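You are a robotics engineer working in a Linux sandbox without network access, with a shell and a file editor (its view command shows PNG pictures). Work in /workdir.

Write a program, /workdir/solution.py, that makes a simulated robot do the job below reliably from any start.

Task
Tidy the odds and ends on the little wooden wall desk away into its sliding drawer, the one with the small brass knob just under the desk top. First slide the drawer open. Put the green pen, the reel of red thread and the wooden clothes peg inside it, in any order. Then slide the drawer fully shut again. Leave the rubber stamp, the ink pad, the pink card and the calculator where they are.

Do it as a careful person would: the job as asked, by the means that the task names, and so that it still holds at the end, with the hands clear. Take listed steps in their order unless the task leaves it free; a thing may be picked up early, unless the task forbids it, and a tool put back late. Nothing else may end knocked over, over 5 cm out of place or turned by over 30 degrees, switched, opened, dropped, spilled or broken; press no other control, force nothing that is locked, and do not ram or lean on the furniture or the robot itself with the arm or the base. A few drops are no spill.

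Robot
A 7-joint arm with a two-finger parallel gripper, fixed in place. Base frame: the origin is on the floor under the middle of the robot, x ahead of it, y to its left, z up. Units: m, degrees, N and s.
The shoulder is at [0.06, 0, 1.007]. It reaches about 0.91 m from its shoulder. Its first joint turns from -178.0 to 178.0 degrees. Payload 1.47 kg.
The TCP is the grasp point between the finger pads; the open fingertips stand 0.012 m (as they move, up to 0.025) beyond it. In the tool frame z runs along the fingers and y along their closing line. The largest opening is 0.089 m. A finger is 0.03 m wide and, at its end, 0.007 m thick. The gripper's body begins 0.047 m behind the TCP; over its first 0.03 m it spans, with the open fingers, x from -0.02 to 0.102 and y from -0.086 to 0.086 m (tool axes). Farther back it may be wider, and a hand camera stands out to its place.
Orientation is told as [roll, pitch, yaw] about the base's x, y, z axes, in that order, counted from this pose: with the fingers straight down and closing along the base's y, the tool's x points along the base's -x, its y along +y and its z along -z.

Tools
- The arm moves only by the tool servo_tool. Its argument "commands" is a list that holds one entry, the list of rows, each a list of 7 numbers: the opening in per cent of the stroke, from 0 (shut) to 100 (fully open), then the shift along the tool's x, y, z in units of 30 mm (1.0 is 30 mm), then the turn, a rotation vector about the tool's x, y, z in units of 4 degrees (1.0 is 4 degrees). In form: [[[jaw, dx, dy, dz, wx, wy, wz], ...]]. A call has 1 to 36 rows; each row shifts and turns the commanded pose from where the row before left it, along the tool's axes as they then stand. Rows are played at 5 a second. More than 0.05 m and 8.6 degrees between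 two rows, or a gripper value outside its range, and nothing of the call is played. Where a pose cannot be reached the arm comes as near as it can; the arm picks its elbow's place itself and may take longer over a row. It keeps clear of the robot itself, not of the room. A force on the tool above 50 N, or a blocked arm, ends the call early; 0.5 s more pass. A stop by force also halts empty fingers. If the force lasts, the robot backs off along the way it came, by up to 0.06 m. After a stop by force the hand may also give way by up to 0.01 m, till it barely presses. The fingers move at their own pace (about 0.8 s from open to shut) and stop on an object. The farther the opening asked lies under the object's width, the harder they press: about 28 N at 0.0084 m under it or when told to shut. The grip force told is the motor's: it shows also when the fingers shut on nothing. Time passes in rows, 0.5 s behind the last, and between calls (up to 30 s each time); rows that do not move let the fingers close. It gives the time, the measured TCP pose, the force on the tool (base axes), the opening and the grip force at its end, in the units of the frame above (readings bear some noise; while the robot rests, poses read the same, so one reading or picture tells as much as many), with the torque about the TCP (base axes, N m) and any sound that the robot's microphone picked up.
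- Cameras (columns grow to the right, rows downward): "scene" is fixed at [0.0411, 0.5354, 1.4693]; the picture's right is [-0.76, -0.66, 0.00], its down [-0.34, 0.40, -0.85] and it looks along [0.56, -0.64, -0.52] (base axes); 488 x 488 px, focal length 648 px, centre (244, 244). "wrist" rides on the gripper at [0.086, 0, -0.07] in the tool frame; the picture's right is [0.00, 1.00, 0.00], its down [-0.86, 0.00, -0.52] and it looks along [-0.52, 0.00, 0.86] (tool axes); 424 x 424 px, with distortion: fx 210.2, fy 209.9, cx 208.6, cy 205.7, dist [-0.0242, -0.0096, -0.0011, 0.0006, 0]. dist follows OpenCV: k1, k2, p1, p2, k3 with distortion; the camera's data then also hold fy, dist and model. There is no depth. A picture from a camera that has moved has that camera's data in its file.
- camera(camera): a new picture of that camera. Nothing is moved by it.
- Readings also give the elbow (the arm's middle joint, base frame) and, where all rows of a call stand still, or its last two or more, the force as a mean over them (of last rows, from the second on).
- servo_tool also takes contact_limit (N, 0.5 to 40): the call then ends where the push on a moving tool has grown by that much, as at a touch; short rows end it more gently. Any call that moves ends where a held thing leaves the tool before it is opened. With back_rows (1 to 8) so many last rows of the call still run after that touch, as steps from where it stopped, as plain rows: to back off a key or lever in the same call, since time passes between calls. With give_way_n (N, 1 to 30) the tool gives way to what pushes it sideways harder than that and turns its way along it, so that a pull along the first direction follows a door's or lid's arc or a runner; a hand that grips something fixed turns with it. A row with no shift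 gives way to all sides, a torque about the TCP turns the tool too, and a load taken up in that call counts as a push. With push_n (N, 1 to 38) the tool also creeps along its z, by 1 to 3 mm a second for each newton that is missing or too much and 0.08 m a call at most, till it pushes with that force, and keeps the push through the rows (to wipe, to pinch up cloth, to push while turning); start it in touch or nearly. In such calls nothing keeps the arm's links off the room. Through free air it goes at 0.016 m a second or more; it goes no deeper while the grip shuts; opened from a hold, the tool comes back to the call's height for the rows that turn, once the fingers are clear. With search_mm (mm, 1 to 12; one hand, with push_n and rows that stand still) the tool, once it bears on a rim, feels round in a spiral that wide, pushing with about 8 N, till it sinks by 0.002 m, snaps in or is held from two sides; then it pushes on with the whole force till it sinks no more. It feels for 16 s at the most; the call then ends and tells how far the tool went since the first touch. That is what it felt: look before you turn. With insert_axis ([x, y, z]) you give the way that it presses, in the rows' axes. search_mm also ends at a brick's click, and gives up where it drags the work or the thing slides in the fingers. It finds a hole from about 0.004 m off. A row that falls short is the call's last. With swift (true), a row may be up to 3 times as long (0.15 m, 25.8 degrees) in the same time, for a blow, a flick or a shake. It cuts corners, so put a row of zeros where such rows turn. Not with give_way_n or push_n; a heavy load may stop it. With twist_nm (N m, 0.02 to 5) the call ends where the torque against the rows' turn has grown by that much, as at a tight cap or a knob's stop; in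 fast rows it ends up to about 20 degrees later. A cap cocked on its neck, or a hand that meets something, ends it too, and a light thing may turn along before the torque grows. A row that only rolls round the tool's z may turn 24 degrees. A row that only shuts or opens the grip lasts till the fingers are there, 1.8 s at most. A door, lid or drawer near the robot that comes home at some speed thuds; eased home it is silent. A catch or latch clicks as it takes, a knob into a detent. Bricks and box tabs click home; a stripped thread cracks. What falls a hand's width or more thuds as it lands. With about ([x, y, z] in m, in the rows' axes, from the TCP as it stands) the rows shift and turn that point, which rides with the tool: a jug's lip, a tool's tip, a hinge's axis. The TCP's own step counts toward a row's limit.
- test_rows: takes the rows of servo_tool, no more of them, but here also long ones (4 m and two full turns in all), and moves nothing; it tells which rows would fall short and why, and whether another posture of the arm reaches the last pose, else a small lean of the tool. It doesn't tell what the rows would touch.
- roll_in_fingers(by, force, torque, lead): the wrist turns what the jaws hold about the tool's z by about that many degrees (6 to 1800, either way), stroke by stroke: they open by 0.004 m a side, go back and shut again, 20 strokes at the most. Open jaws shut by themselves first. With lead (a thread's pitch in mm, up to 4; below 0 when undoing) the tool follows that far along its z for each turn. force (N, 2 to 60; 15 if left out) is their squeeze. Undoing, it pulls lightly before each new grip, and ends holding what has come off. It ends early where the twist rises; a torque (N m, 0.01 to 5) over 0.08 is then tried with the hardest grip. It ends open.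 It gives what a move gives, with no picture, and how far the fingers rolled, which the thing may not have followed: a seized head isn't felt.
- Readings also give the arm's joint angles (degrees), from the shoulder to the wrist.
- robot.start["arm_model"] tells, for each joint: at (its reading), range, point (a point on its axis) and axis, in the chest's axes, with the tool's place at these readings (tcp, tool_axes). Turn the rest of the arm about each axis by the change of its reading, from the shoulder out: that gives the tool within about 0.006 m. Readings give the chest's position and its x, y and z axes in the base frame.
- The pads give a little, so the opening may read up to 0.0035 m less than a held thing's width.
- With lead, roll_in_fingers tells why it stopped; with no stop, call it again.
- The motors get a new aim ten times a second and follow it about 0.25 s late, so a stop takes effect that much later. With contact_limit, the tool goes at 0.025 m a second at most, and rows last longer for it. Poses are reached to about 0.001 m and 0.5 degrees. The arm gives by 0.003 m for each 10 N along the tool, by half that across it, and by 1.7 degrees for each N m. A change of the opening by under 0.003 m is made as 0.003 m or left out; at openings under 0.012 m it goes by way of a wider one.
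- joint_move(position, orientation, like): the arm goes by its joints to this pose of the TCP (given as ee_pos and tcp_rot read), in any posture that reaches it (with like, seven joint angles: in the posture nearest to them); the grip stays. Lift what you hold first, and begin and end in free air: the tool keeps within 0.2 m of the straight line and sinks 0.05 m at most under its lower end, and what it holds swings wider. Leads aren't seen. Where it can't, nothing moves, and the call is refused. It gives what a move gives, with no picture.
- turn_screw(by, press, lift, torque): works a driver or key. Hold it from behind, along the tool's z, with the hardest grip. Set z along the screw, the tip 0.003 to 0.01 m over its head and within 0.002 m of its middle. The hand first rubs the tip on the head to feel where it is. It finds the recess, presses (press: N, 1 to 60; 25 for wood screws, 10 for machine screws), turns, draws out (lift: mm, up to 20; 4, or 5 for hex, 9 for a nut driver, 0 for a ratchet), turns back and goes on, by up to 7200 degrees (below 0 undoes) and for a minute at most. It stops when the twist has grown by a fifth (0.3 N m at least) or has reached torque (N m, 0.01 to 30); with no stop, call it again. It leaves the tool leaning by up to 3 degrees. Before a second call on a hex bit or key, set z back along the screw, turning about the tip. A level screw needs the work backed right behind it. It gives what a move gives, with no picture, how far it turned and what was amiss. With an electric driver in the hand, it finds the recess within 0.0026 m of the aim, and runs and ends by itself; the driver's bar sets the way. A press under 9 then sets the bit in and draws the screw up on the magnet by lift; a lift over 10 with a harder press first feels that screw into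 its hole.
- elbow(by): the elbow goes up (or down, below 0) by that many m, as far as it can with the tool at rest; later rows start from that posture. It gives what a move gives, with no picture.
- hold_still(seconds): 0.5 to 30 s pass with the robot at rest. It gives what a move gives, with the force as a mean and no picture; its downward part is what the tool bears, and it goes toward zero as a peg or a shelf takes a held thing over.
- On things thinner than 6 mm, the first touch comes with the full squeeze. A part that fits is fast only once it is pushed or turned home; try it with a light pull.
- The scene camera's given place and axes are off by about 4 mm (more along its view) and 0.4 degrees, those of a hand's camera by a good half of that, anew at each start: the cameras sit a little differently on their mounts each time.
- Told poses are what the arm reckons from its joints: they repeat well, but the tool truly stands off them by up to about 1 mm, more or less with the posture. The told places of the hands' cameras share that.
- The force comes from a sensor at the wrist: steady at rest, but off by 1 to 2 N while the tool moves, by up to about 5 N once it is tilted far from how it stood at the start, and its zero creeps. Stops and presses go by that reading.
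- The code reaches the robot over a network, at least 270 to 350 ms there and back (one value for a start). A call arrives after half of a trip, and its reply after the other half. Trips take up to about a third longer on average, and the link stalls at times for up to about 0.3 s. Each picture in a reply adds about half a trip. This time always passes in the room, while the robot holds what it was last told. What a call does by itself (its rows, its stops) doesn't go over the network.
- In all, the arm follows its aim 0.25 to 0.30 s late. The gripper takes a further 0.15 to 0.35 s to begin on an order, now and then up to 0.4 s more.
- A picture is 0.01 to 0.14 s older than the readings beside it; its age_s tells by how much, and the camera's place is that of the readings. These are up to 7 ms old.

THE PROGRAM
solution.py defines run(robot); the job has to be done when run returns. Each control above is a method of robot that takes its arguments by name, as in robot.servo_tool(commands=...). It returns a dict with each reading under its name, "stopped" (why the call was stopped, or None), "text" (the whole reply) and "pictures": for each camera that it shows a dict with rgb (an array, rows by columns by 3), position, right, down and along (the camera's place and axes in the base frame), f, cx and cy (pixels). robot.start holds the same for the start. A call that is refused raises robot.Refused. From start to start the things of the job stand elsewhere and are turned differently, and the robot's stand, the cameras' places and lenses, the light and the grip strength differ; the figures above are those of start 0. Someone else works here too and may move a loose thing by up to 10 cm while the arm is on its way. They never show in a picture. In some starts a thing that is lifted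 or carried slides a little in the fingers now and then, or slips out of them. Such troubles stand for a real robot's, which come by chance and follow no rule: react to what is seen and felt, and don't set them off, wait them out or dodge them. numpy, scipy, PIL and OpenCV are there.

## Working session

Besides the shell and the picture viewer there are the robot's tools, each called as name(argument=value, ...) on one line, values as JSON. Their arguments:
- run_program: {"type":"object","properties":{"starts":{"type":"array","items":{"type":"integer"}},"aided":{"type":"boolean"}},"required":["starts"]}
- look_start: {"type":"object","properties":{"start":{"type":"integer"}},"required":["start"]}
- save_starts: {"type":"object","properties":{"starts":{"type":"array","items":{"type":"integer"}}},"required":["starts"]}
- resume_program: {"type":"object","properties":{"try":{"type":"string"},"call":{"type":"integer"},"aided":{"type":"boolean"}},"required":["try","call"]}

Start 0 reads:
clock: 0.0
ee_pos: [0.4866, -0.2168, 1.1364]
tcp_rot: [-0.2, 0.0, 0.0]
contact_force: [0.0, 0.0, 0.0]
moment: [0.0, 0.0, 0.0]
opening: 0.089
gripper_force: 0.1
joint angles: [-17.0, 1.8, -10.2, 87.0, 0.2, 91.1, 152.9]
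elbow: [0.1159, -0.0269, 1.2979]
chest position: [0.0001, -0.0, 1.007]
chest axes: [[1.0, 0.0, 0.0], [0.0, 1.0, 0.0], [0.0, 0.0, 1.0]]
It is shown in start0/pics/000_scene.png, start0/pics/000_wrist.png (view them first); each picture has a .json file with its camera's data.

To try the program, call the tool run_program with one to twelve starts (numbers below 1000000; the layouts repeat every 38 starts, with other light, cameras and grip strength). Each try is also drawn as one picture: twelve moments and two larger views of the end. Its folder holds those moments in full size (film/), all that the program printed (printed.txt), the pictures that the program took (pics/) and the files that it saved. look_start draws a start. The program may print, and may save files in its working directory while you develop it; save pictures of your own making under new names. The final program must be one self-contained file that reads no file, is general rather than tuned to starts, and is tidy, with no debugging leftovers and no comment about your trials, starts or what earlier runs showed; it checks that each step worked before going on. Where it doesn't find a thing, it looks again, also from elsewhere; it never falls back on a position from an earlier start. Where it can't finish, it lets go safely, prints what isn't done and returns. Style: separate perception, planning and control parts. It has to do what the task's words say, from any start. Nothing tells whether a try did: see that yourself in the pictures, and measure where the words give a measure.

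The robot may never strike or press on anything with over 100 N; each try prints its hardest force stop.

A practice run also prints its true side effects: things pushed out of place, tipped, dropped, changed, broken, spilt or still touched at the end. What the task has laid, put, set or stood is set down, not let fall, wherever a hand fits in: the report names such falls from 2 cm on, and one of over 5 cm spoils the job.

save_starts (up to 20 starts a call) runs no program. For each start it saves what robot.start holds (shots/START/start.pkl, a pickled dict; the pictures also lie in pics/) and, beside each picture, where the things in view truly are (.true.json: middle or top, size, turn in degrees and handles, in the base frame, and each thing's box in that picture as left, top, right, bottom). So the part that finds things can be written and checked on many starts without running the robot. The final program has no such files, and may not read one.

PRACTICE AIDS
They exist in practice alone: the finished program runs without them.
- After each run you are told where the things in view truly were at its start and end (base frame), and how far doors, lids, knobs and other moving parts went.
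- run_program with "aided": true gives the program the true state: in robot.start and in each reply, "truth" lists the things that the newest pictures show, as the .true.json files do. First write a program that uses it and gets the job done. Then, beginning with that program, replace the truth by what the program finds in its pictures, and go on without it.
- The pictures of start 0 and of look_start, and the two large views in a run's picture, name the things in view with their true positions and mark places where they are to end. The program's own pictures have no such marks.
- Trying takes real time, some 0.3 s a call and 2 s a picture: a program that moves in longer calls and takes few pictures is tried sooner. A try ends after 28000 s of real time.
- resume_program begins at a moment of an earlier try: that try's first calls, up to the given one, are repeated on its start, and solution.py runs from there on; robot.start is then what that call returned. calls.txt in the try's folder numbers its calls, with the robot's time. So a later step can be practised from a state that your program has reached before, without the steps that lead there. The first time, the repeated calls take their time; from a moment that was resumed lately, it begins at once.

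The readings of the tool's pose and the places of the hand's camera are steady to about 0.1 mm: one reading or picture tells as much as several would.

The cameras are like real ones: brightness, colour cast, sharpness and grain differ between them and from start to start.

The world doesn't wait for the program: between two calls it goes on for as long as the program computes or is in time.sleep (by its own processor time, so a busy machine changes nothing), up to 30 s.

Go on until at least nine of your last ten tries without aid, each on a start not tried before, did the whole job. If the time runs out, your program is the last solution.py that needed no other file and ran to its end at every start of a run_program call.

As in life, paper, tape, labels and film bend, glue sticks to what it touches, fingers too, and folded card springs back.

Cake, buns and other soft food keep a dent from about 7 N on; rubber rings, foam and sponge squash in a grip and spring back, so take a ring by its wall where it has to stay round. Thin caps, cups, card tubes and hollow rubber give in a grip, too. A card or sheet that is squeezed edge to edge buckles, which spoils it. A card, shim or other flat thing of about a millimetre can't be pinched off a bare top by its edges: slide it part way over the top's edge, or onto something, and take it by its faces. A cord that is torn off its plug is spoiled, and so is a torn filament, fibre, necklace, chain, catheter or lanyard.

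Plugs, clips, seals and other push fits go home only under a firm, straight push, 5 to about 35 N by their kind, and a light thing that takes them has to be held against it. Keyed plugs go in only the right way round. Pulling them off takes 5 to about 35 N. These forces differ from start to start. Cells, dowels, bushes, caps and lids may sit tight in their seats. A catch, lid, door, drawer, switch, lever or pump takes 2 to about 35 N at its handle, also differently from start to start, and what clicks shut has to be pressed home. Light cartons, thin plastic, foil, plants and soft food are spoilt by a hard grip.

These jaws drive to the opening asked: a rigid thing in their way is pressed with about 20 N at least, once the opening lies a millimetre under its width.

```bash
cd /workdir; ls -laR . | head -50; cat start0/pics/*.json; nproc; free -g; python3 -c "import cv2, scipy, numpy; print(cv2.__version__, scipy.__version__, numpy.__version__)"; pip list 2>/dev/null
```

```text
.:
total 16
drwxr-xr-x  4 agent agent 4096 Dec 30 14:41 .
drwxr-xr-x 22 root  root  4096 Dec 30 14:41 ..
drwxr-xr-x  2 agent agent 4096 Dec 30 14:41 pics
drwxr-xr-x  3 agent agent 4096 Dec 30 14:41 start0

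./pics:
total 8
drwxr-xr-x 2 agent agent 4096 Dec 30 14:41 .
drwxr-xr-x 4 agent agent 4096 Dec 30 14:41 ..

./start0:
total 12
drwxr-xr-x 3 agent agent 4096 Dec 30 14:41 .
drwxr-xr-x 4 agent agent 4096 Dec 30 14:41 ..
drwxr-xr-x 2 agent agent 4096 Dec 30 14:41 pics

./start0/pics:
total 504
drwxr-xr-x 2 agent agent   4096 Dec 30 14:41 .
drwxr-xr-x 3 agent agent   4096 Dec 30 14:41 ..
-rw-r--r-- 1 agent agent    196 Jan  1  1970 000_scene.json
-rw-r--r-- 1 agent agent 283324 Jan  1  1970 000_scene.png
-rw-r--r-- 1 agent agent    276 Jan  1  1970 000_wrist.json
-rw-r--r-- 1 agent agent 211625 Jan  1  1970 000_wrist.png
{"position": [0.0411, 0.5354, 1.4693], "right": [-0.7551, -0.6557, 0.0], "down": [-0.3438, 0.396, -0.8515], "along": [0.5583, -0.6429, -0.5244], "f": 647.6, "cx": 244.0, "cy": 244.0, "age_s": 0.1}{"position": [0.4011, -0.216, 1.2073], "right": [0.0001, 1.0, -0.0043], "down": [0.8558, 0.0021, 0.5174], "along": [0.5174, -0.0037, -0.8558], "f": 210.2, "cx": 208.6, "cy": 205.7, "fy": 209.9, "dist": [-0.0242, -0.0096, -0.0011, 0.0006, 0], "model": "radial", "age_s": 0.034}2
               total        used        free      shared  buff/cache   available
Mem:               3           0           3           0           0           3
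Swap:              0           0           0
4.12.0 1.16.1 2.3.5
```

View /workdir/start0/pics/000_scene.png

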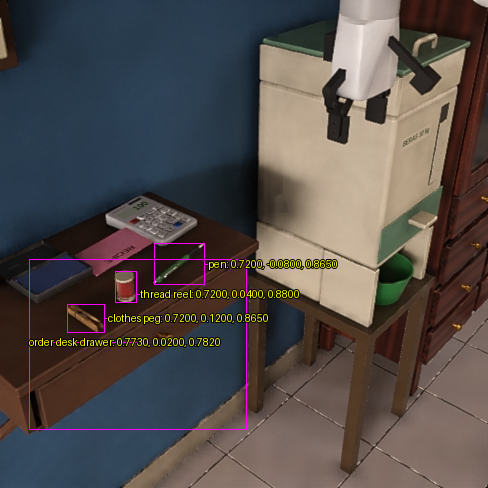

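View /workdir/start0/pics/000_wrist.png

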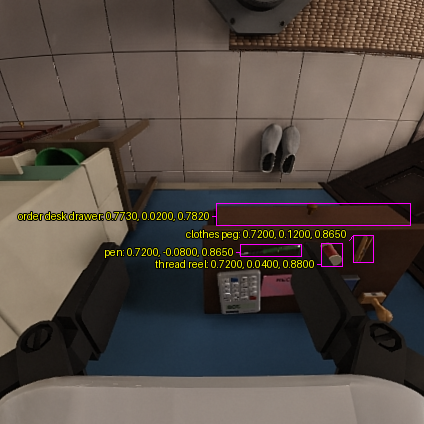

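save_starts(starts=[0,1,2,3,4,5,6,7,8,9,10,11,12,13,14,15,16,17,18,19])

```text
shots/0: start.pkl, pics/000_scene.true.json, pics/000_wrist.true.json
shots/1: start.pkl, pics/000_scene.true.json, pics/000_wrist.true.json
shots/2: start.pkl, pics/000_scene.true.json, pics/000_wrist.true.json
shots/3: start.pkl, pics/000_scene.true.json, pics/000_wrist.true.json
shots/4: start.pkl, pics/000_scene.true.json, pics/000_wrist.true.json
shots/5: start.pkl, pics/000_scene.true.json, pics/000_wrist.true.json
shots/6: start.pkl, pics/000_scene.true.json, pics/000_wrist.true.json
shots/7: start.pkl, pics/000_scene.true.json, pics/000_wrist.true.json
shots/8: start.pkl, pics/000_scene.true.json, pics/000_wrist.true.json
shots/9: start.pkl, pics/000_scene.true.json, pics/000_wrist.true.json
shots/10: start.pkl, pics/000_scene.true.json, pics/000_wrist.true.json
shots/11: start.pkl, pics/000_scene.true.json, pics/000_wrist.true.json
shots/12: start.pkl, pics/000_scene.true.json, pics/000_wrist.true.json
shots/13: start.pkl, pics/000_scene.true.json, pics/000_wrist.true.json
shots/14: start.pkl, pics/000_scene.true.json, pics/000_wrist.true.json
shots/15: start.pkl, pics/000_scene.true.json, pics/000_wrist.true.json
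shots/16: start.pkl, pics/000_scene.true.json, pics/000_wrist.true.json
shots/17: start.pkl, pics/000_scene.true.json, pics/000_wrist.true.json
shots/18: start.pkl, pics/000_scene.true.json, pics/000_wrist.true.json
shots/19: start.pkl, pics/000_scene.true.json, pics/000_wrist.true.json
```

look_start(start=1)

```text
clock: 0.0
ee_pos: [0.3243, 0.4219, 1.1242]
tcp_rot: [0.0, 0.0, 0.0]
contact_force: [0.0, 0.0, 0.0]
moment: [0.0, 0.0, 0.0]
opening: 0.0889
gripper_force: 0.0
joint angles: [56.3, 5.4, 1.7, 84.7, -0.2, 90.0, -121.9]
elbow: [0.1031, 0.0669, 1.2941]
chest position: [0.0002, 0.0, 1.007]
chest axes: [[1.0, 0.0, 0.0], [0.0, 1.0, 0.0], [0.0, 0.0, 1.0]]
pictures: runs/002_start1/pics/000_scene.png, runs/002_start1/pics/000_wrist.png
```

```bash
cd /workdir; ls . shots shots/0 shots/0/pics runs; cat shots/0/pics/*.true.json; echo; python3 -c "
import pickle
d=pickle.load(open('shots/0/start.pkl','rb'))
for k,v in d.items():
    if k=='pictures':
        for c,p in v.items(): print(c,{a:(b if a!='rgb' else b.shape) for a,b in p.items()})
    else: print(k,':',v)
"
```

```text
.:
pics
runs
shots
start0

runs:
002_start1

shots:
0
1
10
11
12
13
14
15
16
17
18
19
2
3
4
5
6
7
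8
9

shots/0:
pics
start.pkl

shots/0/pics:
000_scene.json
000_scene.png
000_scene.true.json
000_wrist.json
000_wrist.png
000_wrist.true.json
{"time_s": 0.0, "things": [{"name": "order desk drawer", "centre": [0.773, 0.02, 0.782], "handles": [[0.654, 0.02, 0.795]], "moves": "slides", "axis": [-1.0, 0.0, 0.0], "now": 0.0, "shut_open": [0.0, 0.203], "box": [29, 259, 246, 429]}, {"name": "pen", "centre": [0.72, -0.08, 0.865], "size": [0.142, 0.012, 0.01], "yaw": -80.0, "tilt": 0, "foot_top_z": [0.86, 0.87], "box": [154, 243, 204, 284]}, {"name": "thread reel", "centre": [0.72, 0.04, 0.88], "size": [0.029, 0.029, 0.04], "yaw": 0.0, "tilt": 0, "foot_top_z": [0.86, 0.9], "box": [115, 271, 136, 302]}, {"name": "clothes peg", "centre": [0.72, 0.12, 0.865], "size": [0.072, 0.012, 0.01], "yaw": 0.0, "tilt": 0, "foot_top_z": [0.86, 0.87], "box": [67, 304, 104, 332]}]}{"time_s": 0.0, "things": [{"name": "order desk drawer", "centre": [0.773, 0.02, 0.782], "handles": [[0.654, 0.02, 0.795]], "moves": "slides", "axis": [-1.0, 0.0, 0.0], "now": 0.0, "shut_open": [0.0, 0.203], "box": [216, 203, 410, 225]}, {"name": "pen", "centre": [0.72, -0.08, 0.865], "size": [0.142, 0.012, 0.01], "yaw": -80.0, "tilt": 0, "foot_top_z": [0.86, 0.87], "box": [240, 244, 301, 256]}, {"name": "thread reel", "centre": [0.72, 0.04, 0.88], "size": [0.029, 0.029, 0.04], "yaw": 0.0, "tilt": 0, "foot_top_z": [0.86, 0.9], "box": [321, 243, 342, 266]}, {"name": "clothes peg", "centre": [0.72, 0.12, 0.865], "size": [0.072, 0.012, 0.01], "yaw": 0.0, "tilt": 0, "foot_top_z": [0.86, 0.87], "box": [353, 235, 373, 262]}]}
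stopped : None
text : clock: 0.0
ee_pos: [0.4866, -0.2168, 1.1364]
tcp_rot: [-0.2, 0.0, 0.0]
contact_force: [0.0, 0.0, 0.0]
moment: [0.0, 0.0, 0.0]
opening: 0.089
gripper_force: 0.1
joint angles: [-17.0, 1.8, -10.2, 87.0, 0.2, 91.1, 152.9]
elbow: [0.1159, -0.0269, 1.2979]
chest position: [0.0001, -0.0, 1.007]
chest axes: [[1.0, 0.0, 0.0], [0.0, 1.0, 0.0], [0.0, 0.0, 1.0]]
clock : 0.0
ee_pos : [0.4866, -0.2168, 1.1364]
tcp_rot : [-0.2, 0.0, 0.0]
contact_force : [0.0, 0.0, 0.0]
moment : [0.0, 0.0, 0.0]
opening : 0.089
gripper_force : 0.1
joint angles : [-17.0, 1.8, -10.2, 87.0, 0.2, 91.1, 152.9]
elbow : [0.1159, -0.0269, 1.2979]
chest position : [0.0001, -0.0, 1.007]
chest axes : [[1.0, 0.0, 0.0], [0.0, 1.0, 0.0], [0.0, 0.0, 1.0]]
scene {'position': array([0.0411, 0.5354, 1.4693]), 'right': array([-0.7551, -0.6557,  0.    ]), 'down': array([-0.3438,  0.396 , -0.8515]), 'along': array([ 0.5583, -0.6429, -0.5244]), 'f': 647.6, 'cx': 244.0, 'cy': 244.0, 'age_s': 0.1, 'rgb': (488, 488, 3)}
wrist {'position': array([ 0.4011, -0.216 ,  1.2073]), 'right': array([ 1.0e-04,  1.0e+00, -4.3e-03]), 'down': array([0.8558, 0.0021, 0.5174]), 'along': array([ 0.5174, -0.0037, -0.8558]), 'f': 210.2, 'cx': 208.6, 'cy': 205.7, 'fy': 209.9, 'dist': array([-0.0242, -0.0096, -0.0011,  0.0006,  0.    ]), 'model': 'radial', 'age_s': 0.034, 'rgb': (424, 424, 3)}
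arm_model : {'at': [-16.96, 1.81, -10.19, 87.0, 0.19, 91.13, 152.89], 'range': [[-175.0, 175.0], [-116.0, 118.0], [-175.0, 175.0], [-3.0, 181.0], [-175.0, 175.0], [-95.0, 178.0], [-175.0, 175.0]], 'point': [[0.06, 0.0, 0.0], [0.06, 0.0, 0.0], [0.0689, -0.0027, 0.2929], [0.1155, -0.0266, 0.2912], [0.419, -0.1817, 0.376], [0.419, -0.1817, 0.376], [0.4867, -0.2166, 0.2791]], 'axis': [[0.0, 0.0, 1.0], [0.2917, 0.9565, 0.0], [0.0302, -0.0092, 0.9995], [0.4562, 0.8898, -0.0056], [0.8897, -0.456, 0.0212], [0.4562, 0.8899, -0.0022], [0.0003, -0.0027, -1.0]], 'slides': [False, False, False, False, False, False, False], 'tcp': [0.4867, -0.217, 0.1293], 'tool_axes': [[-1.0, 0.0005, -0.0003], [0.0005, 1.0, -0.0027], [0.0003, -0.0027, -1.0]]}
```

```bash
cd /workdir; cat > summ.py <<'E'
import pickle,json,glob,sys,os
import numpy as np
for s in sorted(int(x) for x in os.listdir('shots')):
    d=pickle.load(open(f'shots/{s}/start.pkl','rb'))
    T={}
    for c in ('scene','wrist'):
        for t in json.load(open(f'shots/{s}/pics/000_{c}.true.json'))['things']:
            T.setdefault(t['name'],t).setdefault('seen',[]).append(c[0])
    print(s,'ee',d['ee_pos'],d['tcp_rot'],'chest',d['chest position'],'cam',d['pictures']['scene']['position'],d['pictures']['scene']['f'],d['pictures']['scene']['rgb'].shape,d['pictures']['wrist']['f'])
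    for n,t in T.items():
        print('    ',n,t['seen'],t['centre'],t.get('size',''),t.get('yaw',''),t.get('handles',''),t.get('axis',''),t.get('shut_open',''),t.get('foot_top_z',''))
E
python3 summ.py
cat > mont.py <<'E'
import pickle,sys,numpy as np
from PIL import Image,ImageDraw
cam=sys.argv[1]; ss=[int(x) for x in sys.argv[3:]]
W=488
im=Image.new('RGB',(W*4,W*((len(ss)+3)//4)))
for i,s in enumerate(ss):
    d=pickle.load(open(f'shots/{s}/start.pkl','rb'))
    p=Image.fromarray(d['pictures'][cam]['rgb']); ImageDraw.Draw(p).text((4,4),str(s),fill='yellow')
    im.paste(p,((i%4)*W,(i//4)*W))
im.save(sys.argv[2])
E
python3 mont.py scene pics/m_scene_a.png 0 1 2 3 4 5 6 7 8 9 10 11;python3 mont.py wrist pics/m_wrist_a.png 0 1 2 3 4 5 6 7 8 9 10 11
```

```text
0 ee [0.4866, -0.2168, 1.1364] [-0.2, 0.0, 0.0] chest [0.0001, -0.0, 1.007] cam [0.0411 0.5354 1.4693] 647.6 (488, 488, 3) 210.2
     order desk drawer ['s', 'w'] [0.773, 0.02, 0.782]   [[0.654, 0.02, 0.795]] [-1.0, 0.0, 0.0] [0.0, 0.203] 
     pen ['s', 'w'] [0.72, -0.08, 0.865] [0.142, 0.012, 0.01] -80.0    [0.86, 0.87]
     thread reel ['s', 'w'] [0.72, 0.04, 0.88] [0.029, 0.029, 0.04] 0.0    [0.86, 0.9]
     clothes peg ['s', 'w'] [0.72, 0.12, 0.865] [0.072, 0.012, 0.01] 0.0    [0.86, 0.87]
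1 ee [0.3243, 0.4219, 1.1242] [0.0, 0.0, 0.0] chest [0.0002, 0.0, 1.007] cam [ 0.7038 -0.4732  1.4774] 631.7 (488, 488, 3) 210.2
     order desk drawer ['s', 'w'] [0.723, 0.22, 0.782]   [[0.604, 0.22, 0.795]] [-1.0, 0.0, 0.0] [0.0, 0.203] 
     pen ['s', 'w'] [0.67, 0.12, 0.865] [0.142, 0.012, 0.01] -80.0    [0.86, 0.87]
     thread reel ['s', 'w'] [0.67, 0.24, 0.88] [0.029, 0.029, 0.04] 0.0    [0.86, 0.9]
     clothes peg ['s', 'w'] [0.67, 0.32, 0.865] [0.072, 0.012, 0.01] 0.0    [0.86, 0.87]
2 ee [0.246, 0.3086, 1.1693] [0.0, 0.0, 0.0] chest [-0.0002, -0.0, 1.0071] cam [ 0.4845 -0.6277  1.9664] 670.4 (488, 488, 3) 210.2
     order desk drawer ['s', 'w'] [0.673, 0.07, 0.782]   [[0.554, 0.07, 0.795]] [-1.0, 0.0, 0.0] [0.0, 0.203] 
     pen ['s', 'w'] [0.62, -0.03, 0.865] [0.142, 0.012, 0.01] -80.0    [0.86, 0.87]
     thread reel ['s', 'w'] [0.62, 0.09, 0.88] [0.029, 0.029, 0.04] 0.0    [0.86, 0.9]
     clothes peg ['s', 'w'] [0.62, 0.17, 0.865] [0.072, 0.012, 0.01] 0.0    [0.86, 0.87]
3 ee [0.2946, 0.4044, 1.1385] [-0.1, 0.0, 0.0] chest [0.0001, 0.0002, 1.007] cam [0.3711 0.9039 1.3766] 670.4 (488, 488, 3) 210.2
     order desk drawer ['s', 'w'] [0.773, 0.12, 0.782]   [[0.654, 0.12, 0.795]] [-1.0, 0.0, 0.0] [0.0, 0.203] 
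     pen ['s', 'w'] [0.72, 0.02, 0.865] [0.142, 0.012, 0.01] -80.0    [0.86, 0.87]
     thread reel ['s', 'w'] [0.72, 0.14, 0.88] [0.029, 0.029, 0.04] 0.0    [0.86, 0.9]
     clothes peg ['s', 'w'] [0.72, 0.22, 0.865] [0.072, 0.012, 0.01] 0.0    [0.86, 0.87]
4 ee [0.4607, -0.2258, 1.1046] [0.0, 0.0, -0.1] chest [-0.0001, -0.0, 1.0071] cam [0.653  0.8865 1.9523] 670.4 (488, 488, 3) 210.2
     order desk drawer ['s', 'w'] [0.723, 0.17, 0.782]   [[0.604, 0.17, 0.795]] [-1.0, 0.0, 0.0] [0.0, 0.203] 
     pen ['s', 'w'] [0.67, 0.07, 0.865] [0.142, 0.012, 0.01] -80.0    [0.86, 0.87]
     thread reel ['s', 'w'] [0.67, 0.19, 0.88] [0.029, 0.029, 0.04] 0.0    [0.86, 0.9]
     clothes peg ['s', 'w'] [0.67, 0.27, 0.865] [0.072, 0.012, 0.01] 0.0    [0.86, 0.87]
     rice dispenser lid ['s', 'w'] [0.713, -0.54, 1.108]   [[0.578, -0.54, 1.139]] [0.0, 1.0, 0.0] [0.0, 84.0] 
5 ee [0.3446, 0.4077, 1.1466] [0.0, 0.0, 0.0] chest [-0.0001, 0.0001, 1.007] cam [0.4464 0.6294 1.6628] 670.4 (488, 488, 3) 210.2
     order desk drawer ['s', 'w'] [0.773, 0.07, 0.782]   [[0.654, 0.07, 0.795]] [-1.0, 0.0, 0.0] [0.0, 0.203] 
     pen ['s', 'w'] [0.72, -0.03, 0.865] [0.142, 0.012, 0.01] -80.0    [0.86, 0.87]
     thread reel ['s', 'w'] [0.72, 0.09, 0.88] [0.029, 0.029, 0.04] 0.0    [0.86, 0.9]
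     clothes peg ['s', 'w'] [0.72, 0.17, 0.865] [0.072, 0.012, 0.01] 0.0    [0.86, 0.87]
6 ee [0.405, 0.0189, 1.1205] [0.0, 0.0, 0.1] chest [-0.0, -0.0001, 1.0071] cam [ 0.2142 -0.5251  1.5546] 670.4 (488, 488, 3) 210.2
     order desk drawer ['s', 'w'] [0.723, 0.07, 0.782]   [[0.604, 0.07, 0.795]] [-1.0, 0.0, 0.0] [0.0, 0.203] 
     pen ['s', 'w'] [0.67, -0.03, 0.865] [0.142, 0.012, 0.01] -80.0    [0.86, 0.87]
     thread reel ['s', 'w'] [0.67, 0.09, 0.88] [0.029, 0.029, 0.04] 0.0    [0.86, 0.9]
     clothes peg ['s', 'w'] [0.67, 0.17, 0.865] [0.072, 0.012, 0.01] 0.0    [0.86, 0.87]
7 ee [0.3875, -0.0476, 1.0798] [0.1, 0.0, 0.0] chest [-0.0001, 0.0001, 1.007] cam [-1.0442 -0.5241  1.8451] 670.4 (488, 488, 3) 210.2
     order desk drawer ['s', 'w'] [0.455, -0.426, 0.782]   [[0.371, -0.342, 0.795]] [-0.71, 0.71, 0.0] [0.0, 0.203] 
     pen ['s', 'w'] [0.347, -0.459, 0.865] [0.142, 0.012, 0.01] -125.0    [0.86, 0.87]
     thread reel ['s', 'w'] [0.431, -0.375, 0.88] [0.029, 0.029, 0.04] -45.0    [0.86, 0.9]
     clothes peg ['s', 'w'] [0.488, -0.318, 0.865] [0.072, 0.012, 0.01] -45.0    [0.86, 0.87]
8 ee [0.3919, -0.0103, 1.1541] [0.0, -0.1, 0.0] chest [-0.0001, -0.0001, 1.007] cam [ 0.1435 -0.8623  1.7293] 670.4 (488, 488, 3) 210.2
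     order desk drawer ['s', 'w'] [0.773, 0.02, 0.782]   [[0.654, 0.02, 0.795]] [-1.0, 0.0, 0.0] [0.0, 0.203] 
     pen ['s', 'w'] [0.72, -0.08, 0.865] [0.142, 0.012, 0.01] -80.0    [0.86, 0.87]
     thread reel ['s', 'w'] [0.72, 0.04, 0.88] [0.029, 0.029, 0.04] 0.0    [0.86, 0.9]
     clothes peg ['s', 'w'] [0.72, 0.12, 0.865] [0.072, 0.012, 0.01] 0.0    [0.86, 0.87]
9 ee [0.4563, 0.0793, 1.1665] [0.0, 0.0, -0.1] chest [-0.0, 0.0, 1.0071] cam [0.0612 0.5186 1.6088] 664.1 (488, 488, 3) 210.2
     order desk drawer ['s', 'w'] [0.773, 0.17, 0.782]   [[0.654, 0.17, 0.795]] [-1.0, 0.0, 0.0] [0.0, 0.203] 
     pen ['s', 'w'] [0.72, 0.07, 0.865] [0.142, 0.012, 0.01] -80.0    [0.86, 0.87]
     thread reel ['s', 'w'] [0.72, 0.19, 0.88] [0.029, 0.029, 0.04] 0.0    [0.86, 0.9]
     clothes peg ['s', 'w'] [0.72, 0.27, 0.865] [0.072, 0.012, 0.01] 0.0    [0.86, 0.87]
10 ee [0.3323, 0.3222, 1.1425] [0.0, 0.0, 0.0] chest [-0.0001, 0.0001, 1.0072] cam [ 0.1962 -0.8301  1.7083] 670.4 (488, 488, 3) 210.2
     order desk drawer ['s', 'w'] [0.723, 0.07, 0.782]   [[0.604, 0.07, 0.795]] [-1.0, 0.0, 0.0] [0.0, 0.203] 
     pen ['s', 'w'] [0.67, -0.03, 0.865] [0.142, 0.012, 0.01] -80.0    [0.86, 0.87]
     thread reel ['s', 'w'] [0.67, 0.09, 0.88] [0.029, 0.029, 0.04] 0.0    [0.86, 0.9]
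     clothes peg ['s', 'w'] [0.67, 0.17, 0.865] [0.072, 0.012, 0.01] 0.0    [0.86, 0.87]
11 ee [0.3956, 0.2354, 1.1688] [0.0, 0.0, 0.0] chest [-0.0, -0.0, 1.007] cam [0.7483 0.7222 1.6331] 670.4 (488, 488, 3) 210.2
     order desk drawer ['s', 'w'] [0.773, 0.17, 0.782]   [[0.654, 0.17, 0.795]] [-1.0, 0.0, 0.0] [0.0, 0.203] 
     pen ['s', 'w'] [0.72, 0.07, 0.865] [0.142, 0.012, 0.01] -80.0    [0.86, 0.87]
     thread reel ['s', 'w'] [0.72, 0.19, 0.88] [0.029, 0.029, 0.04] 0.0    [0.86, 0.9]
     clothes peg ['s', 'w'] [0.72, 0.27, 0.865] [0.072, 0.012, 0.01] 0.0    [0.86, 0.87]
12 ee [0.35, -0.1412, 1.1627] [0.2, 0.0, 0.0] chest [-0.0001, 0.0001, 1.0069] cam [ 0.116  -0.8994  1.6678] 670.4 (488, 488, 3) 210.2
     order desk drawer ['s', 'w'] [0.773, 0.02, 0.782]   [[0.654, 0.02, 0.795]] [-1.0, 0.0, 0.0] [0.0, 0.203] 
     pen ['s', 'w'] [0.72, -0.08, 0.865] [0.142, 0.012, 0.01] -80.0    [0.86, 0.87]
     thread reel ['s', 'w'] [0.72, 0.04, 0.88] [0.029, 0.029, 0.04] 0.0    [0.86, 0.9]
     clothes peg ['s', 'w'] [0.72, 0.12, 0.865] [0.072, 0.012, 0.01] 0.0    [0.86, 0.87]
13 ee [0.4377, 0.2895, 1.1664] [0.0, 0.0, 0.1] chest [0.0001, 0.0002, 1.0069] cam [-0.152   0.5413  1.4506] 670.4 (488, 488, 3) 210.2
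     order desk drawer ['s', 'w'] [0.673, 0.12, 0.782]   [[0.554, 0.12, 0.795]] [-1.0, 0.0, 0.0] [0.0, 0.203] 
     pen ['s', 'w'] [0.62, 0.02, 0.865] [0.142, 0.012, 0.01] -80.0    [0.86, 0.87]
     thread reel ['s', 'w'] [0.62, 0.14, 0.88] [0.029, 0.029, 0.04] 0.0    [0.86, 0.9]
     clothes peg ['s', 'w'] [0.62, 0.22, 0.865] [0.072, 0.012, 0.01] 0.0    [0.86, 0.87]
     ceiling fan regulator ['s', 'w'] [0.809, 0.2, 1.25]   [[0.806, 0.2, 1.25]] [1.0, 0.0, 0.0] [0.0, 240.0] 
14 ee [0.4263, -0.0656, 1.1313] [0.0, 0.1, 0.0] chest [0.0, 0.0002, 1.0072] cam [ 0.2251 -0.6079  1.4639] 670.4 (488, 488, 3) 210.2
     order desk drawer ['s', 'w'] [0.723, 0.07, 0.782]   [[0.604, 0.07, 0.795]] [-1.0, 0.0, 0.0] [0.0, 0.203] 
     pen ['s', 'w'] [0.67, -0.03, 0.865] [0.142, 0.012, 0.01] -80.0    [0.86, 0.87]
     thread reel ['s', 'w'] [0.67, 0.09, 0.88] [0.029, 0.029, 0.04] 0.0    [0.86, 0.9]
     clothes peg ['s', 'w'] [0.67, 0.17, 0.865] [0.072, 0.012, 0.01] 0.0    [0.86, 0.87]
15 ee [0.4225, 0.1919, 1.1417] [0.0, 0.1, 0.0] chest [-0.0002, 0.0, 1.0069] cam [ 0.2692 -0.697   1.7955] 670.4 (488, 488, 3) 210.2
     order desk drawer ['s', 'w'] [0.773, 0.17, 0.782]   [[0.654, 0.17, 0.795]] [-1.0, 0.0, 0.0] [0.0, 0.203] 
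     pen ['s', 'w'] [0.72, 0.07, 0.865] [0.142, 0.012, 0.01] -80.0    [0.86, 0.87]
     thread reel ['s', 'w'] [0.72, 0.19, 0.88] [0.029, 0.029, 0.04] 0.0    [0.86, 0.9]
     clothes peg ['s', 'w'] [0.72, 0.27, 0.865] [0.072, 0.012, 0.01] 0.0    [0.86, 0.87]
16 ee [0.3742, 0.3705, 1.1094] [0.0, 0.0, 0.0] chest [-0.0001, 0.0001, 1.0073] cam [ 0.6366 -0.7945  1.7424] 670.4 (488, 488, 3) 210.2
     order desk drawer ['s', 'w'] [0.723, 0.12, 0.782]   [[0.604, 0.12, 0.795]] [-1.0, 0.0, 0.0] [0.0, 0.203] 
     pen ['s', 'w'] [0.67, 0.02, 0.865] [0.142, 0.012, 0.01] -80.0    [0.86, 0.87]
     thread reel ['s', 'w'] [0.67, 0.14, 0.88] [0.029, 0.029, 0.04] 0.0    [0.86, 0.9]
     clothes peg ['s', 'w'] [0.67, 0.22, 0.865] [0.072, 0.012, 0.01] 0.0    [0.86, 0.87]
17 ee [0.2878, 0.4475, 1.1232] [0.1, -0.1, 0.1] chest [-0.0, 0.0002, 1.0069] cam [ 0.5872 -0.3203  1.4478] 670.4 (488, 488, 3) 210.2
     order desk drawer ['s', 'w'] [0.391, 0.49, 0.782]   [[0.307, 0.406, 0.795]] [-0.71, -0.71, 0.0] [0.0, 0.203] 
     pen ['s', 'w'] [0.424, 0.382, 0.865] [0.142, 0.012, 0.01] -35.0    [0.86, 0.87]
     thread reel ['s', 'w'] [0.339, 0.467, 0.88] [0.029, 0.029, 0.04] 45.0    [0.86, 0.9]
     clothes peg ['s', 'w'] [0.283, 0.523, 0.865] [0.072, 0.012, 0.01] 45.0    [0.86, 0.87]
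     index card ['s', 'w'] [0.467, 0.502, 0.867] [0.127, 0.076, 0.002] 135.0    [0.862, 0.871]
     ink pad ['s', 'w'] [0.417, 0.615, 0.868] [0.11, 0.144, 0.016] -45.0    [0.86, 0.876]
     rubber stamp ['s', 'w'] [0.339, 0.707, 0.899] [0.062, 0.032, 0.078] -45.0 [[0.339, 0.707, 0.921]]   [0.86, 0.938]
     calculator ['s', 'w'] [0.566, 0.438, 0.87] [0.1, 0.145, 0.02] -39.0    [0.86, 0.88]
18 ee [0.4306, -0.1685, 1.1854] [0.1, 0.0, 0.1] chest [0.0, 0.0001, 1.007] cam [0.1055 0.746  1.5   ] 588.7 (488, 488, 3) 210.2
     order desk drawer ['s', 'w'] [0.723, 0.17, 0.782]   [[0.604, 0.17, 0.795]] [-1.0, 0.0, 0.0] [0.0, 0.203] 
     pen ['s', 'w'] [0.67, 0.07, 0.865] [0.142, 0.012, 0.01] -80.0    [0.86, 0.87]
     thread reel ['s', 'w'] [0.67, 0.19, 0.88] [0.029, 0.029, 0.04] 0.0    [0.86, 0.9]
     clothes peg ['s', 'w'] [0.67, 0.27, 0.865] [0.072, 0.012, 0.01] 0.0    [0.86, 0.87]
19 ee [0.3718, -0.1219, 1.0756] [0.0, 0.0, 0.0] chest [-0.0001, -0.0001, 1.0068] cam [ 0.1368 -0.5154  1.5199] 670.4 (488, 488, 3) 210.2
     order desk drawer ['s', 'w'] [0.723, 0.07, 0.782]   [[0.604, 0.07, 0.795]] [-1.0, 0.0, 0.0] [0.0, 0.203] 
     pen ['s', 'w'] [0.67, -0.03, 0.865] [0.142, 0.012, 0.01] -80.0    [0.86, 0.87]
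     thread reel ['s', 'w'] [0.67, 0.09, 0.88] [0.029, 0.029, 0.04] 0.0    [0.86, 0.9]
     clothes peg ['s', 'w'] [0.67, 0.17, 0.865] [0.072, 0.012, 0.01] 0.0    [0.86, 0.87]
```

View /workdir/pics/m_scene_a.png

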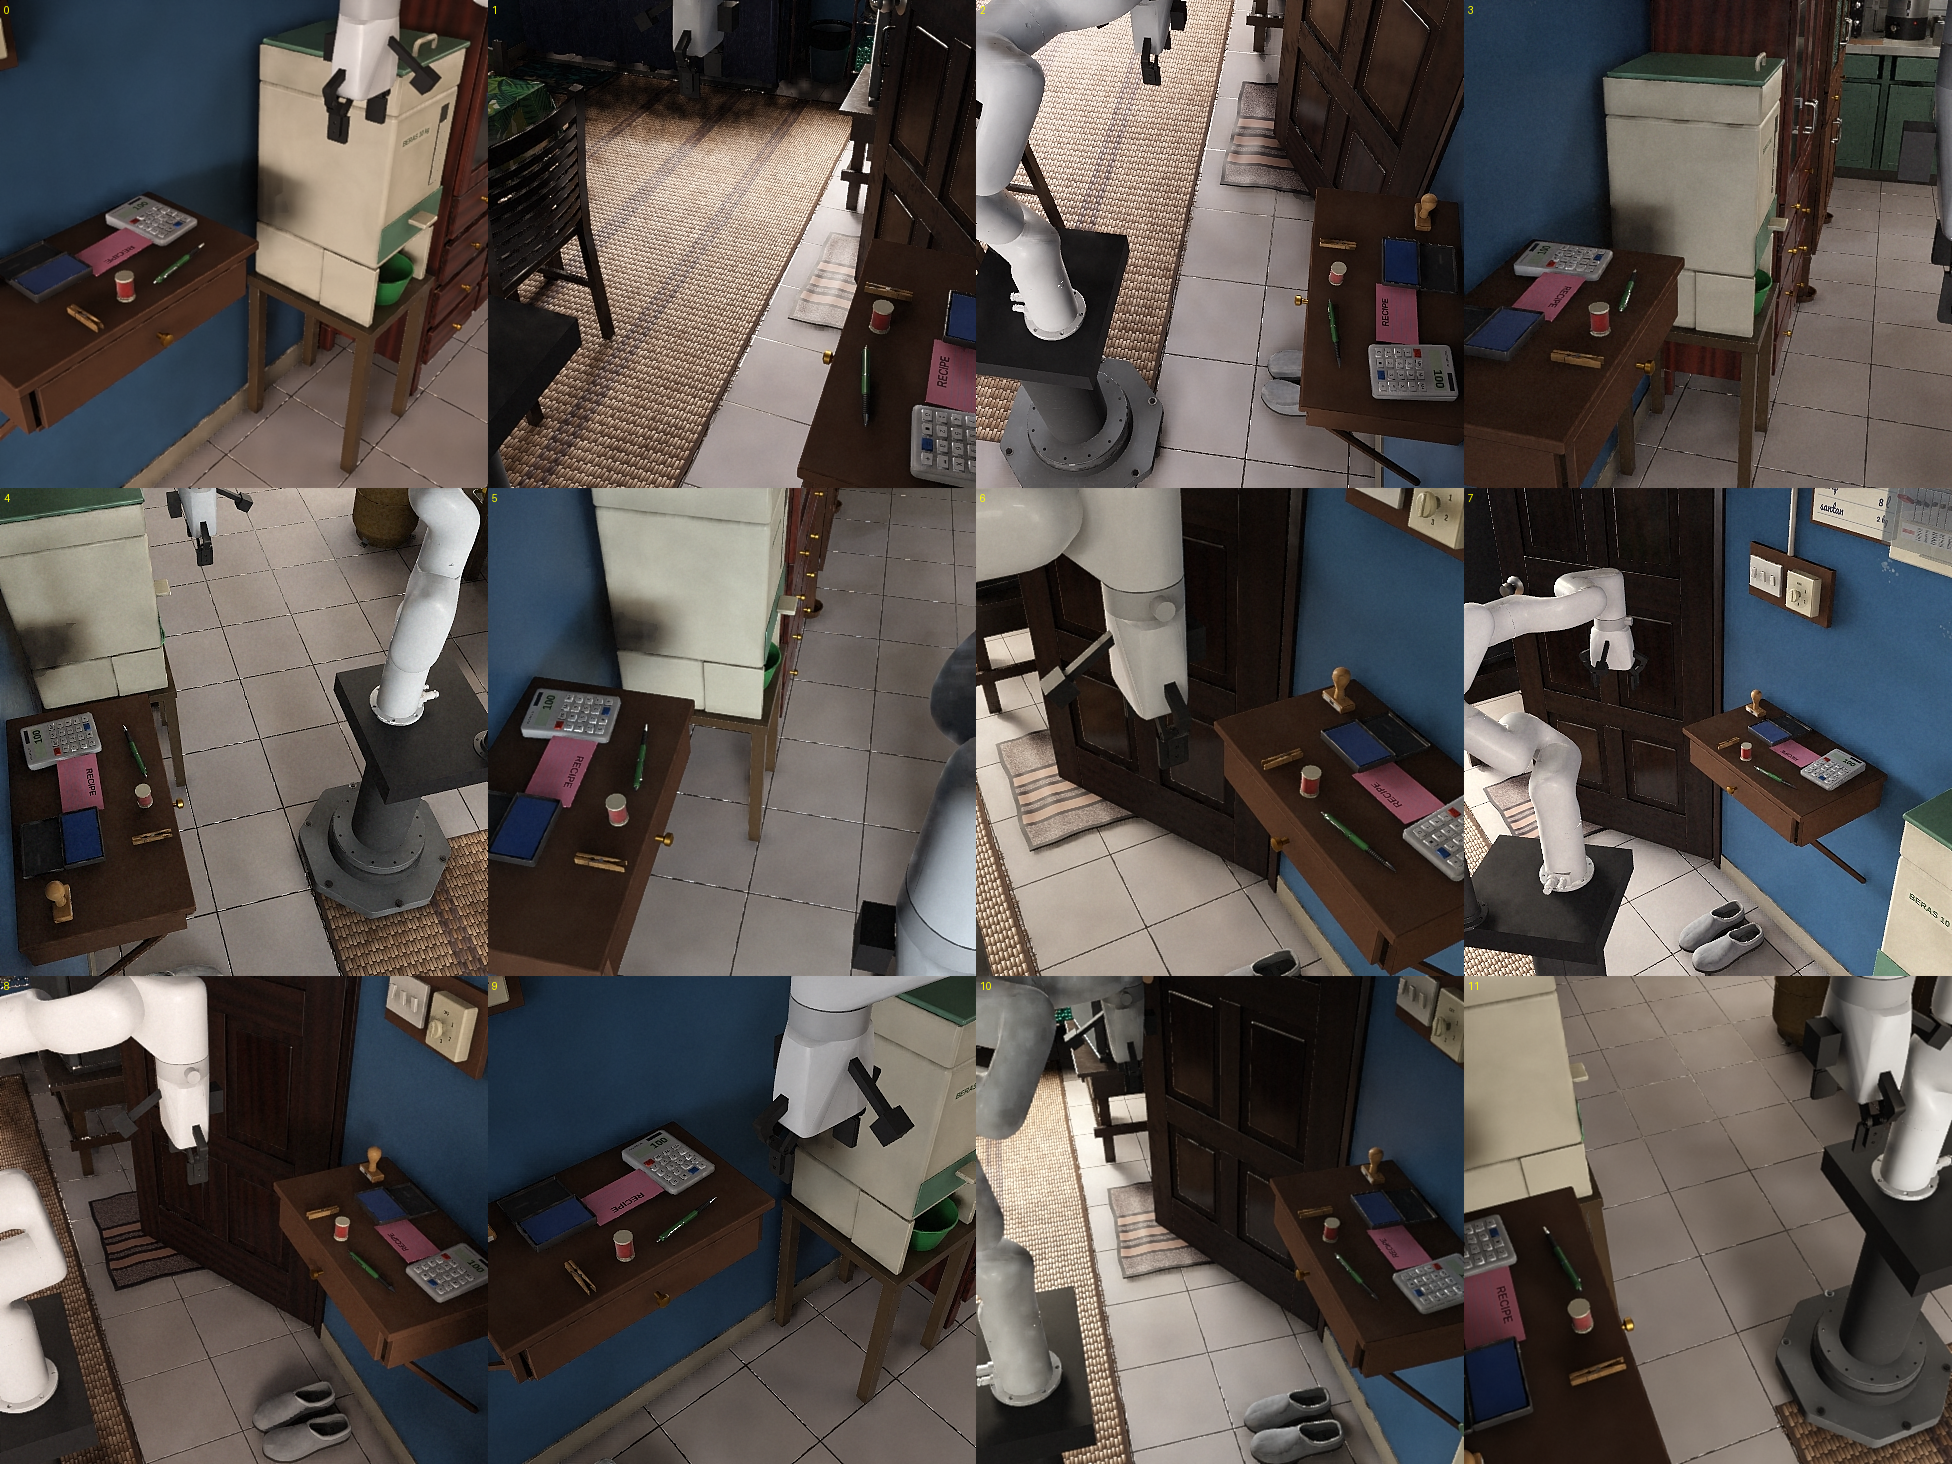

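View /workdir/pics/m_wrist_a.png

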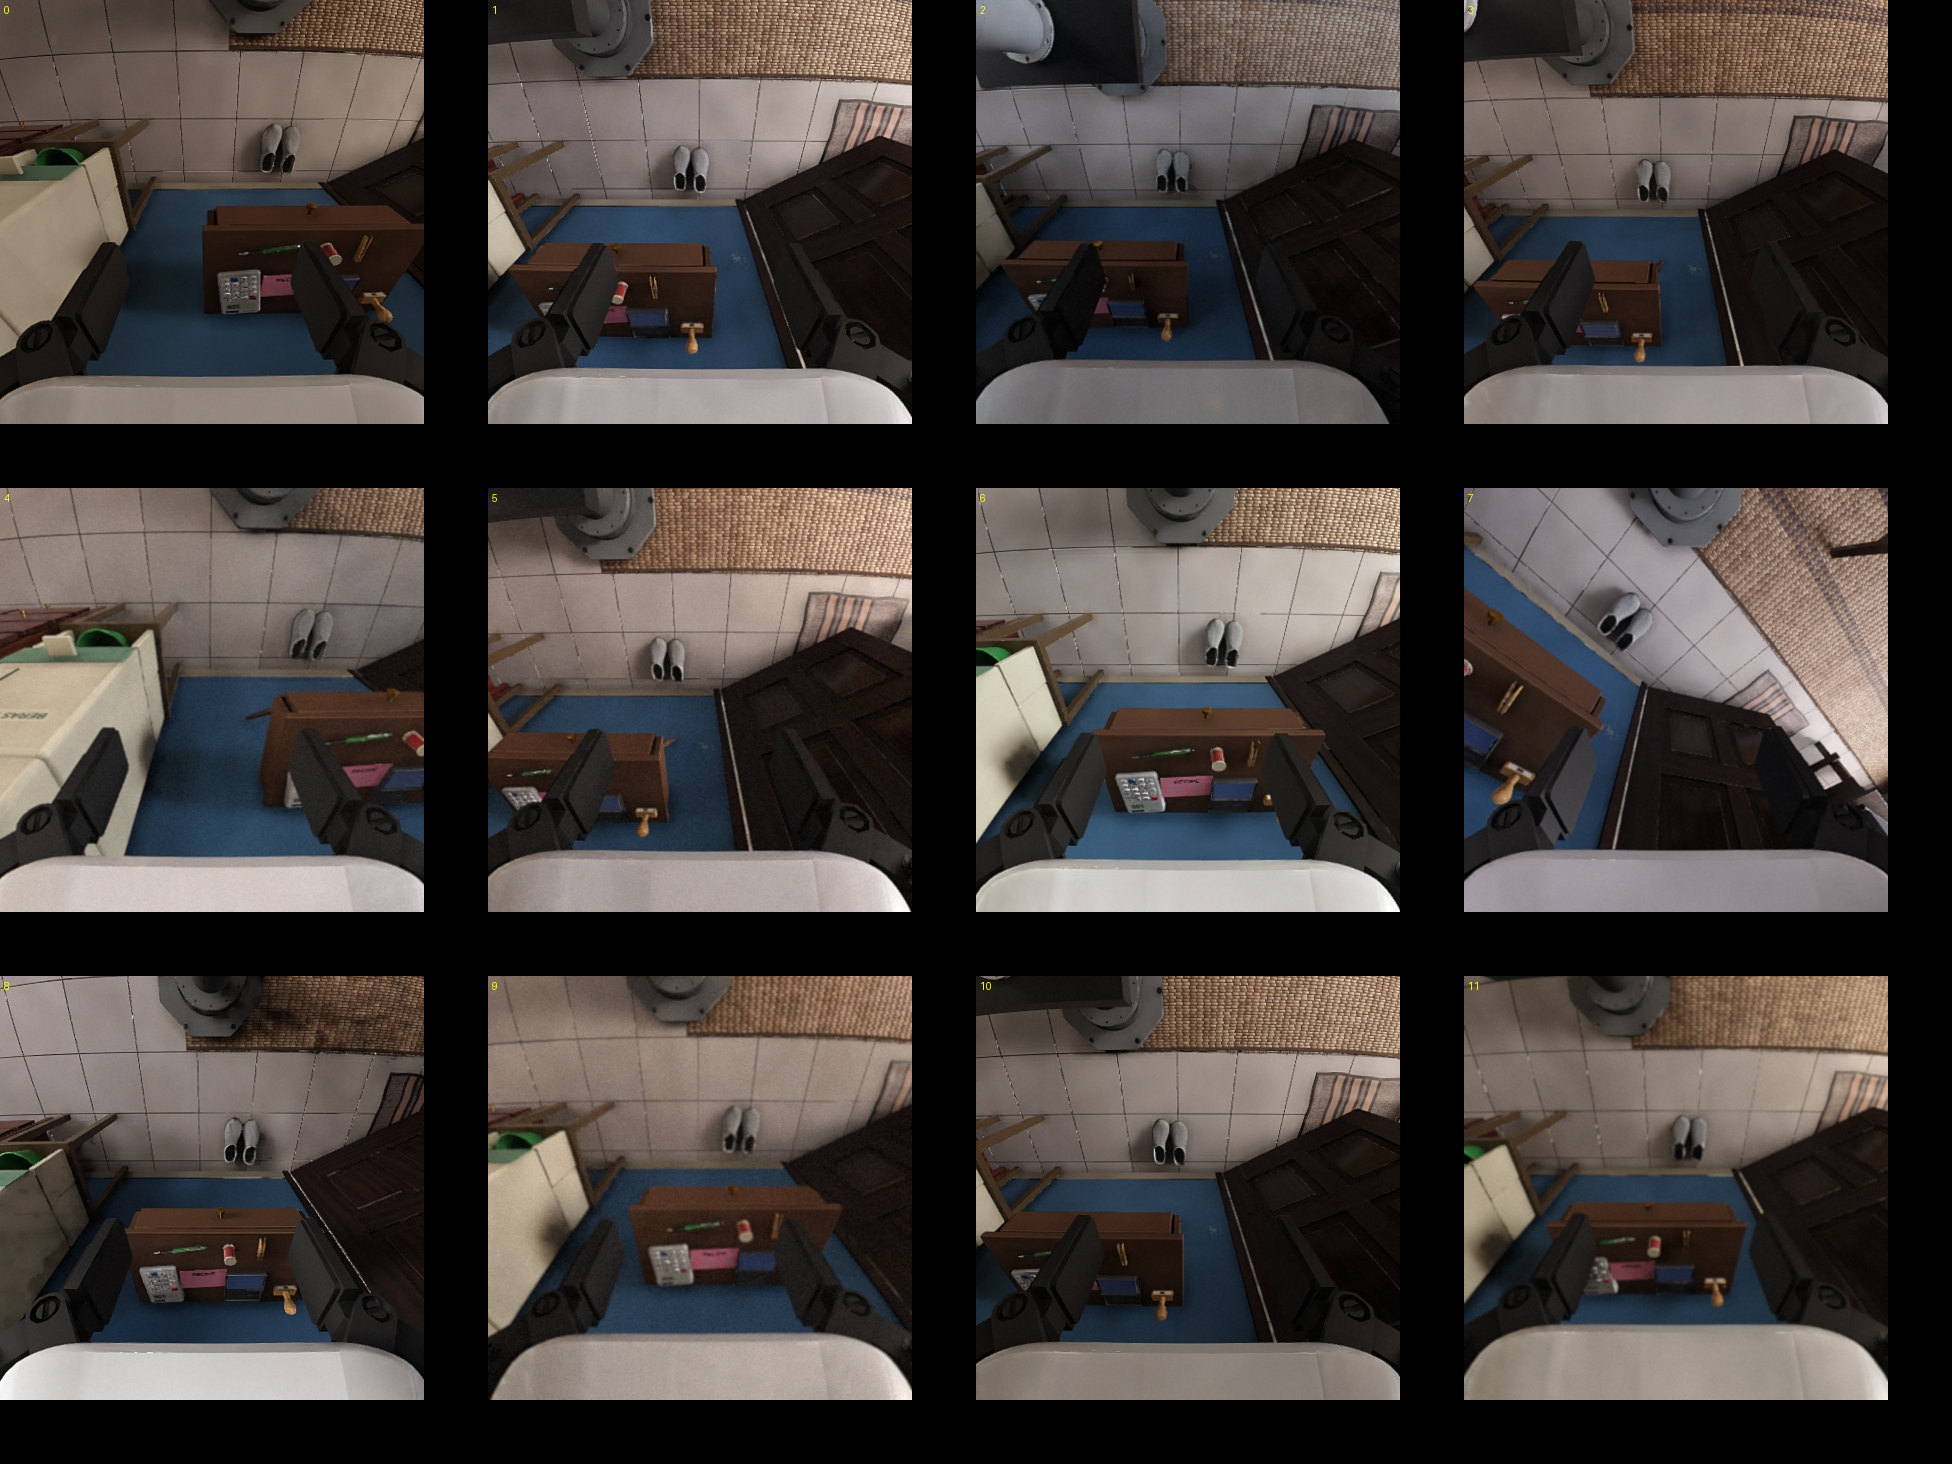

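```bash
cd /workdir; python3 -c "
import pickle
for s in range(20):
    d=pickle.load(open(f'shots/{s}/start.pkl','rb'))
    w=d['pictures']['wrist']
    print(s,d['ee_pos'],d['joint angles'],d['arm_model']['range'][6],w['cx'],w['cy'],w['dist'],w['rgb'].shape)
"; python3 mont.py scene pics/m_scene_b.png 12 13 14 15 16 17 18 19
```

```text
0 [0.4866, -0.2168, 1.1364] [-17.0, 1.8, -10.2, 87.0, 0.2, 91.1, 152.9] [-175.0, 175.0] 208.6 205.7 [-0.0242 -0.0096 -0.0011  0.0006  0.    ] (424, 424, 3)
1 [0.3243, 0.4219, 1.1242] [56.3, 5.4, 1.7, 84.7, -0.2, 90.0, -121.9] [-175.0, 175.0] 208.6 205.7 [-0.0242 -0.0096 -0.0011  0.0006  0.    ] (424, 424, 3)
2 [0.246, 0.3086, 1.1693] [58.8, -19.3, 0.1, 102.8, 0.0, 96.4, -121.1] [-175.0, 175.0] 208.6 205.7 [-0.0242 -0.0096 -0.0011  0.0006  0.    ] (424, 424, 3)
3 [0.2946, 0.4044, 1.1385] [57.6, -0.3, 2.3, 89.0, 0.0, 91.4, -120.1] [-175.0, 175.0] 208.6 205.7 [-0.0242 -0.0096 -0.0011  0.0006  0.    ] (424, 424, 3)
4 [0.4607, -0.2258, 1.1046] [-31.3, -3.2, 1.9, 97.9, 0.1, 85.2, 150.6] [-175.0, 175.0] 208.6 205.7 [-0.0242 -0.0096 -0.0011  0.0006  0.    ] (424, 424, 3)
5 [0.3446, 0.4077, 1.1466] [50.7, 6.4, 4.8, 79.6, -0.5, 94.0, -124.5] [-175.0, 175.0] 208.6 205.7 [-0.0242 -0.0096 -0.0011  0.0006  0.    ] (424, 424, 3)
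6 [0.405, 0.0189, 1.1205] [-78.5, -50.3, 46.5, 112.5, 35.2, 104.2, 145.1] [-175.0, 175.0] 208.6 205.7 [-0.0242 -0.0096 -0.0011  0.0006  0.    ] (424, 424, 3)
7 [0.3875, -0.0476, 1.0798] [-79.8, -49.6, 44.6, 122.7, 32.6, 96.1, 136.8] [-175.0, 175.0] 208.6 205.7 [-0.0242 -0.0096 -0.0011  0.0006  0.    ] (424, 424, 3)
8 [0.3919, -0.0103, 1.1541] [-79.4, -46.5, 42.7, 108.1, 31.0, 107.0, 143.0] [-175.0, 175.0] 208.6 205.7 [-0.0242 -0.0096 -0.0011  0.0006  0.    ] (424, 424, 3)
9 [0.4563, 0.0793, 1.1665] [106.7, -41.8, -57.2, 93.1, -36.2, 108.7, -135.6] [-175.0, 175.0] 208.6 205.7 [-0.0242 -0.0096 -0.0011  0.0006  0.    ] (424, 424, 3)
10 [0.3323, 0.3222, 1.1425] [48.0, -9.2, 1.6, 97.9, 0.3, 91.2, -130.5] [-175.0, 175.0] 208.6 205.7 [-0.0242 -0.0096 -0.0011  0.0006  0.    ] (424, 424, 3)
11 [0.3956, 0.2354, 1.1688] [41.5, -10.0, -5.5, 94.3, -1.0, 95.7, -144.1] [-175.0, 175.0] 208.6 205.7 [-0.0242 -0.0096 -0.0011  0.0006  0.    ] (424, 424, 3)
12 [0.35, -0.1412, 1.1627] [-96.5, -42.9, 39.5, 107.9, 26.9, 106.1, 122.6] [-175.0, 175.0] 208.6 205.7 [-0.0242 -0.0096 -0.0011  0.0006  0.    ] (424, 424, 3)
13 [0.4377, 0.2895, 1.1664] [29.1, 3.3, 8.8, 80.1, -0.5, 96.7, -142.2] [-175.0, 175.0] 208.6 205.7 [-0.0242 -0.0096 -0.0011  0.0006  0.    ] (424, 424, 3)
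14 [0.4263, -0.0656, 1.1313] [-92.0, -43.2, 50.6, 106.7, 32.6, 101.9, 137.0] [-175.0, 175.0] 208.6 205.7 [-0.0242 -0.0096 -0.0011  0.0006  0.    ] (424, 424, 3)
15 [0.4225, 0.1919, 1.1417] [68.4, -14.3, -33.9, 100.2, -7.8, 91.7, -144.9] [-175.0, 175.0] 208.6 205.7 [-0.0242 -0.0096 -0.0011  0.0006  0.    ] (424, 424, 3)
16 [0.3742, 0.3705, 1.1094] [47.3, 2.1, 2.5, 91.1, -0.1, 86.8, -130.2] [-175.0, 175.0] 208.6 205.7 [-0.0242 -0.0096 -0.0011  0.0006  0.    ] (424, 424, 3)
17 [0.2878, 0.4475, 1.1232] [62.6, 6.0, 0.5, 84.0, -0.1, 89.9, -117.0] [-175.0, 175.0] 208.6 205.7 [-0.0242 -0.0096 -0.0011  0.0006  0.    ] (424, 424, 3)
18 [0.4306, -0.1685, 1.1854] [-45.1, -9.9, 17.7, 90.8, 3.1, 98.7, 152.7] [-175.0, 175.0] 208.6 205.7 [-0.0242 -0.0096 -0.0011  0.0006  0.    ] (424, 424, 3)
19 [0.3718, -0.1219, 1.0756] [-87.5, -45.4, 43.5, 123.4, 29.4, 92.6, 127.6] [-175.0, 175.0] 208.6 205.7 [-0.0242 -0.0096 -0.0011  0.0006  0.    ] (424, 424, 3)
```

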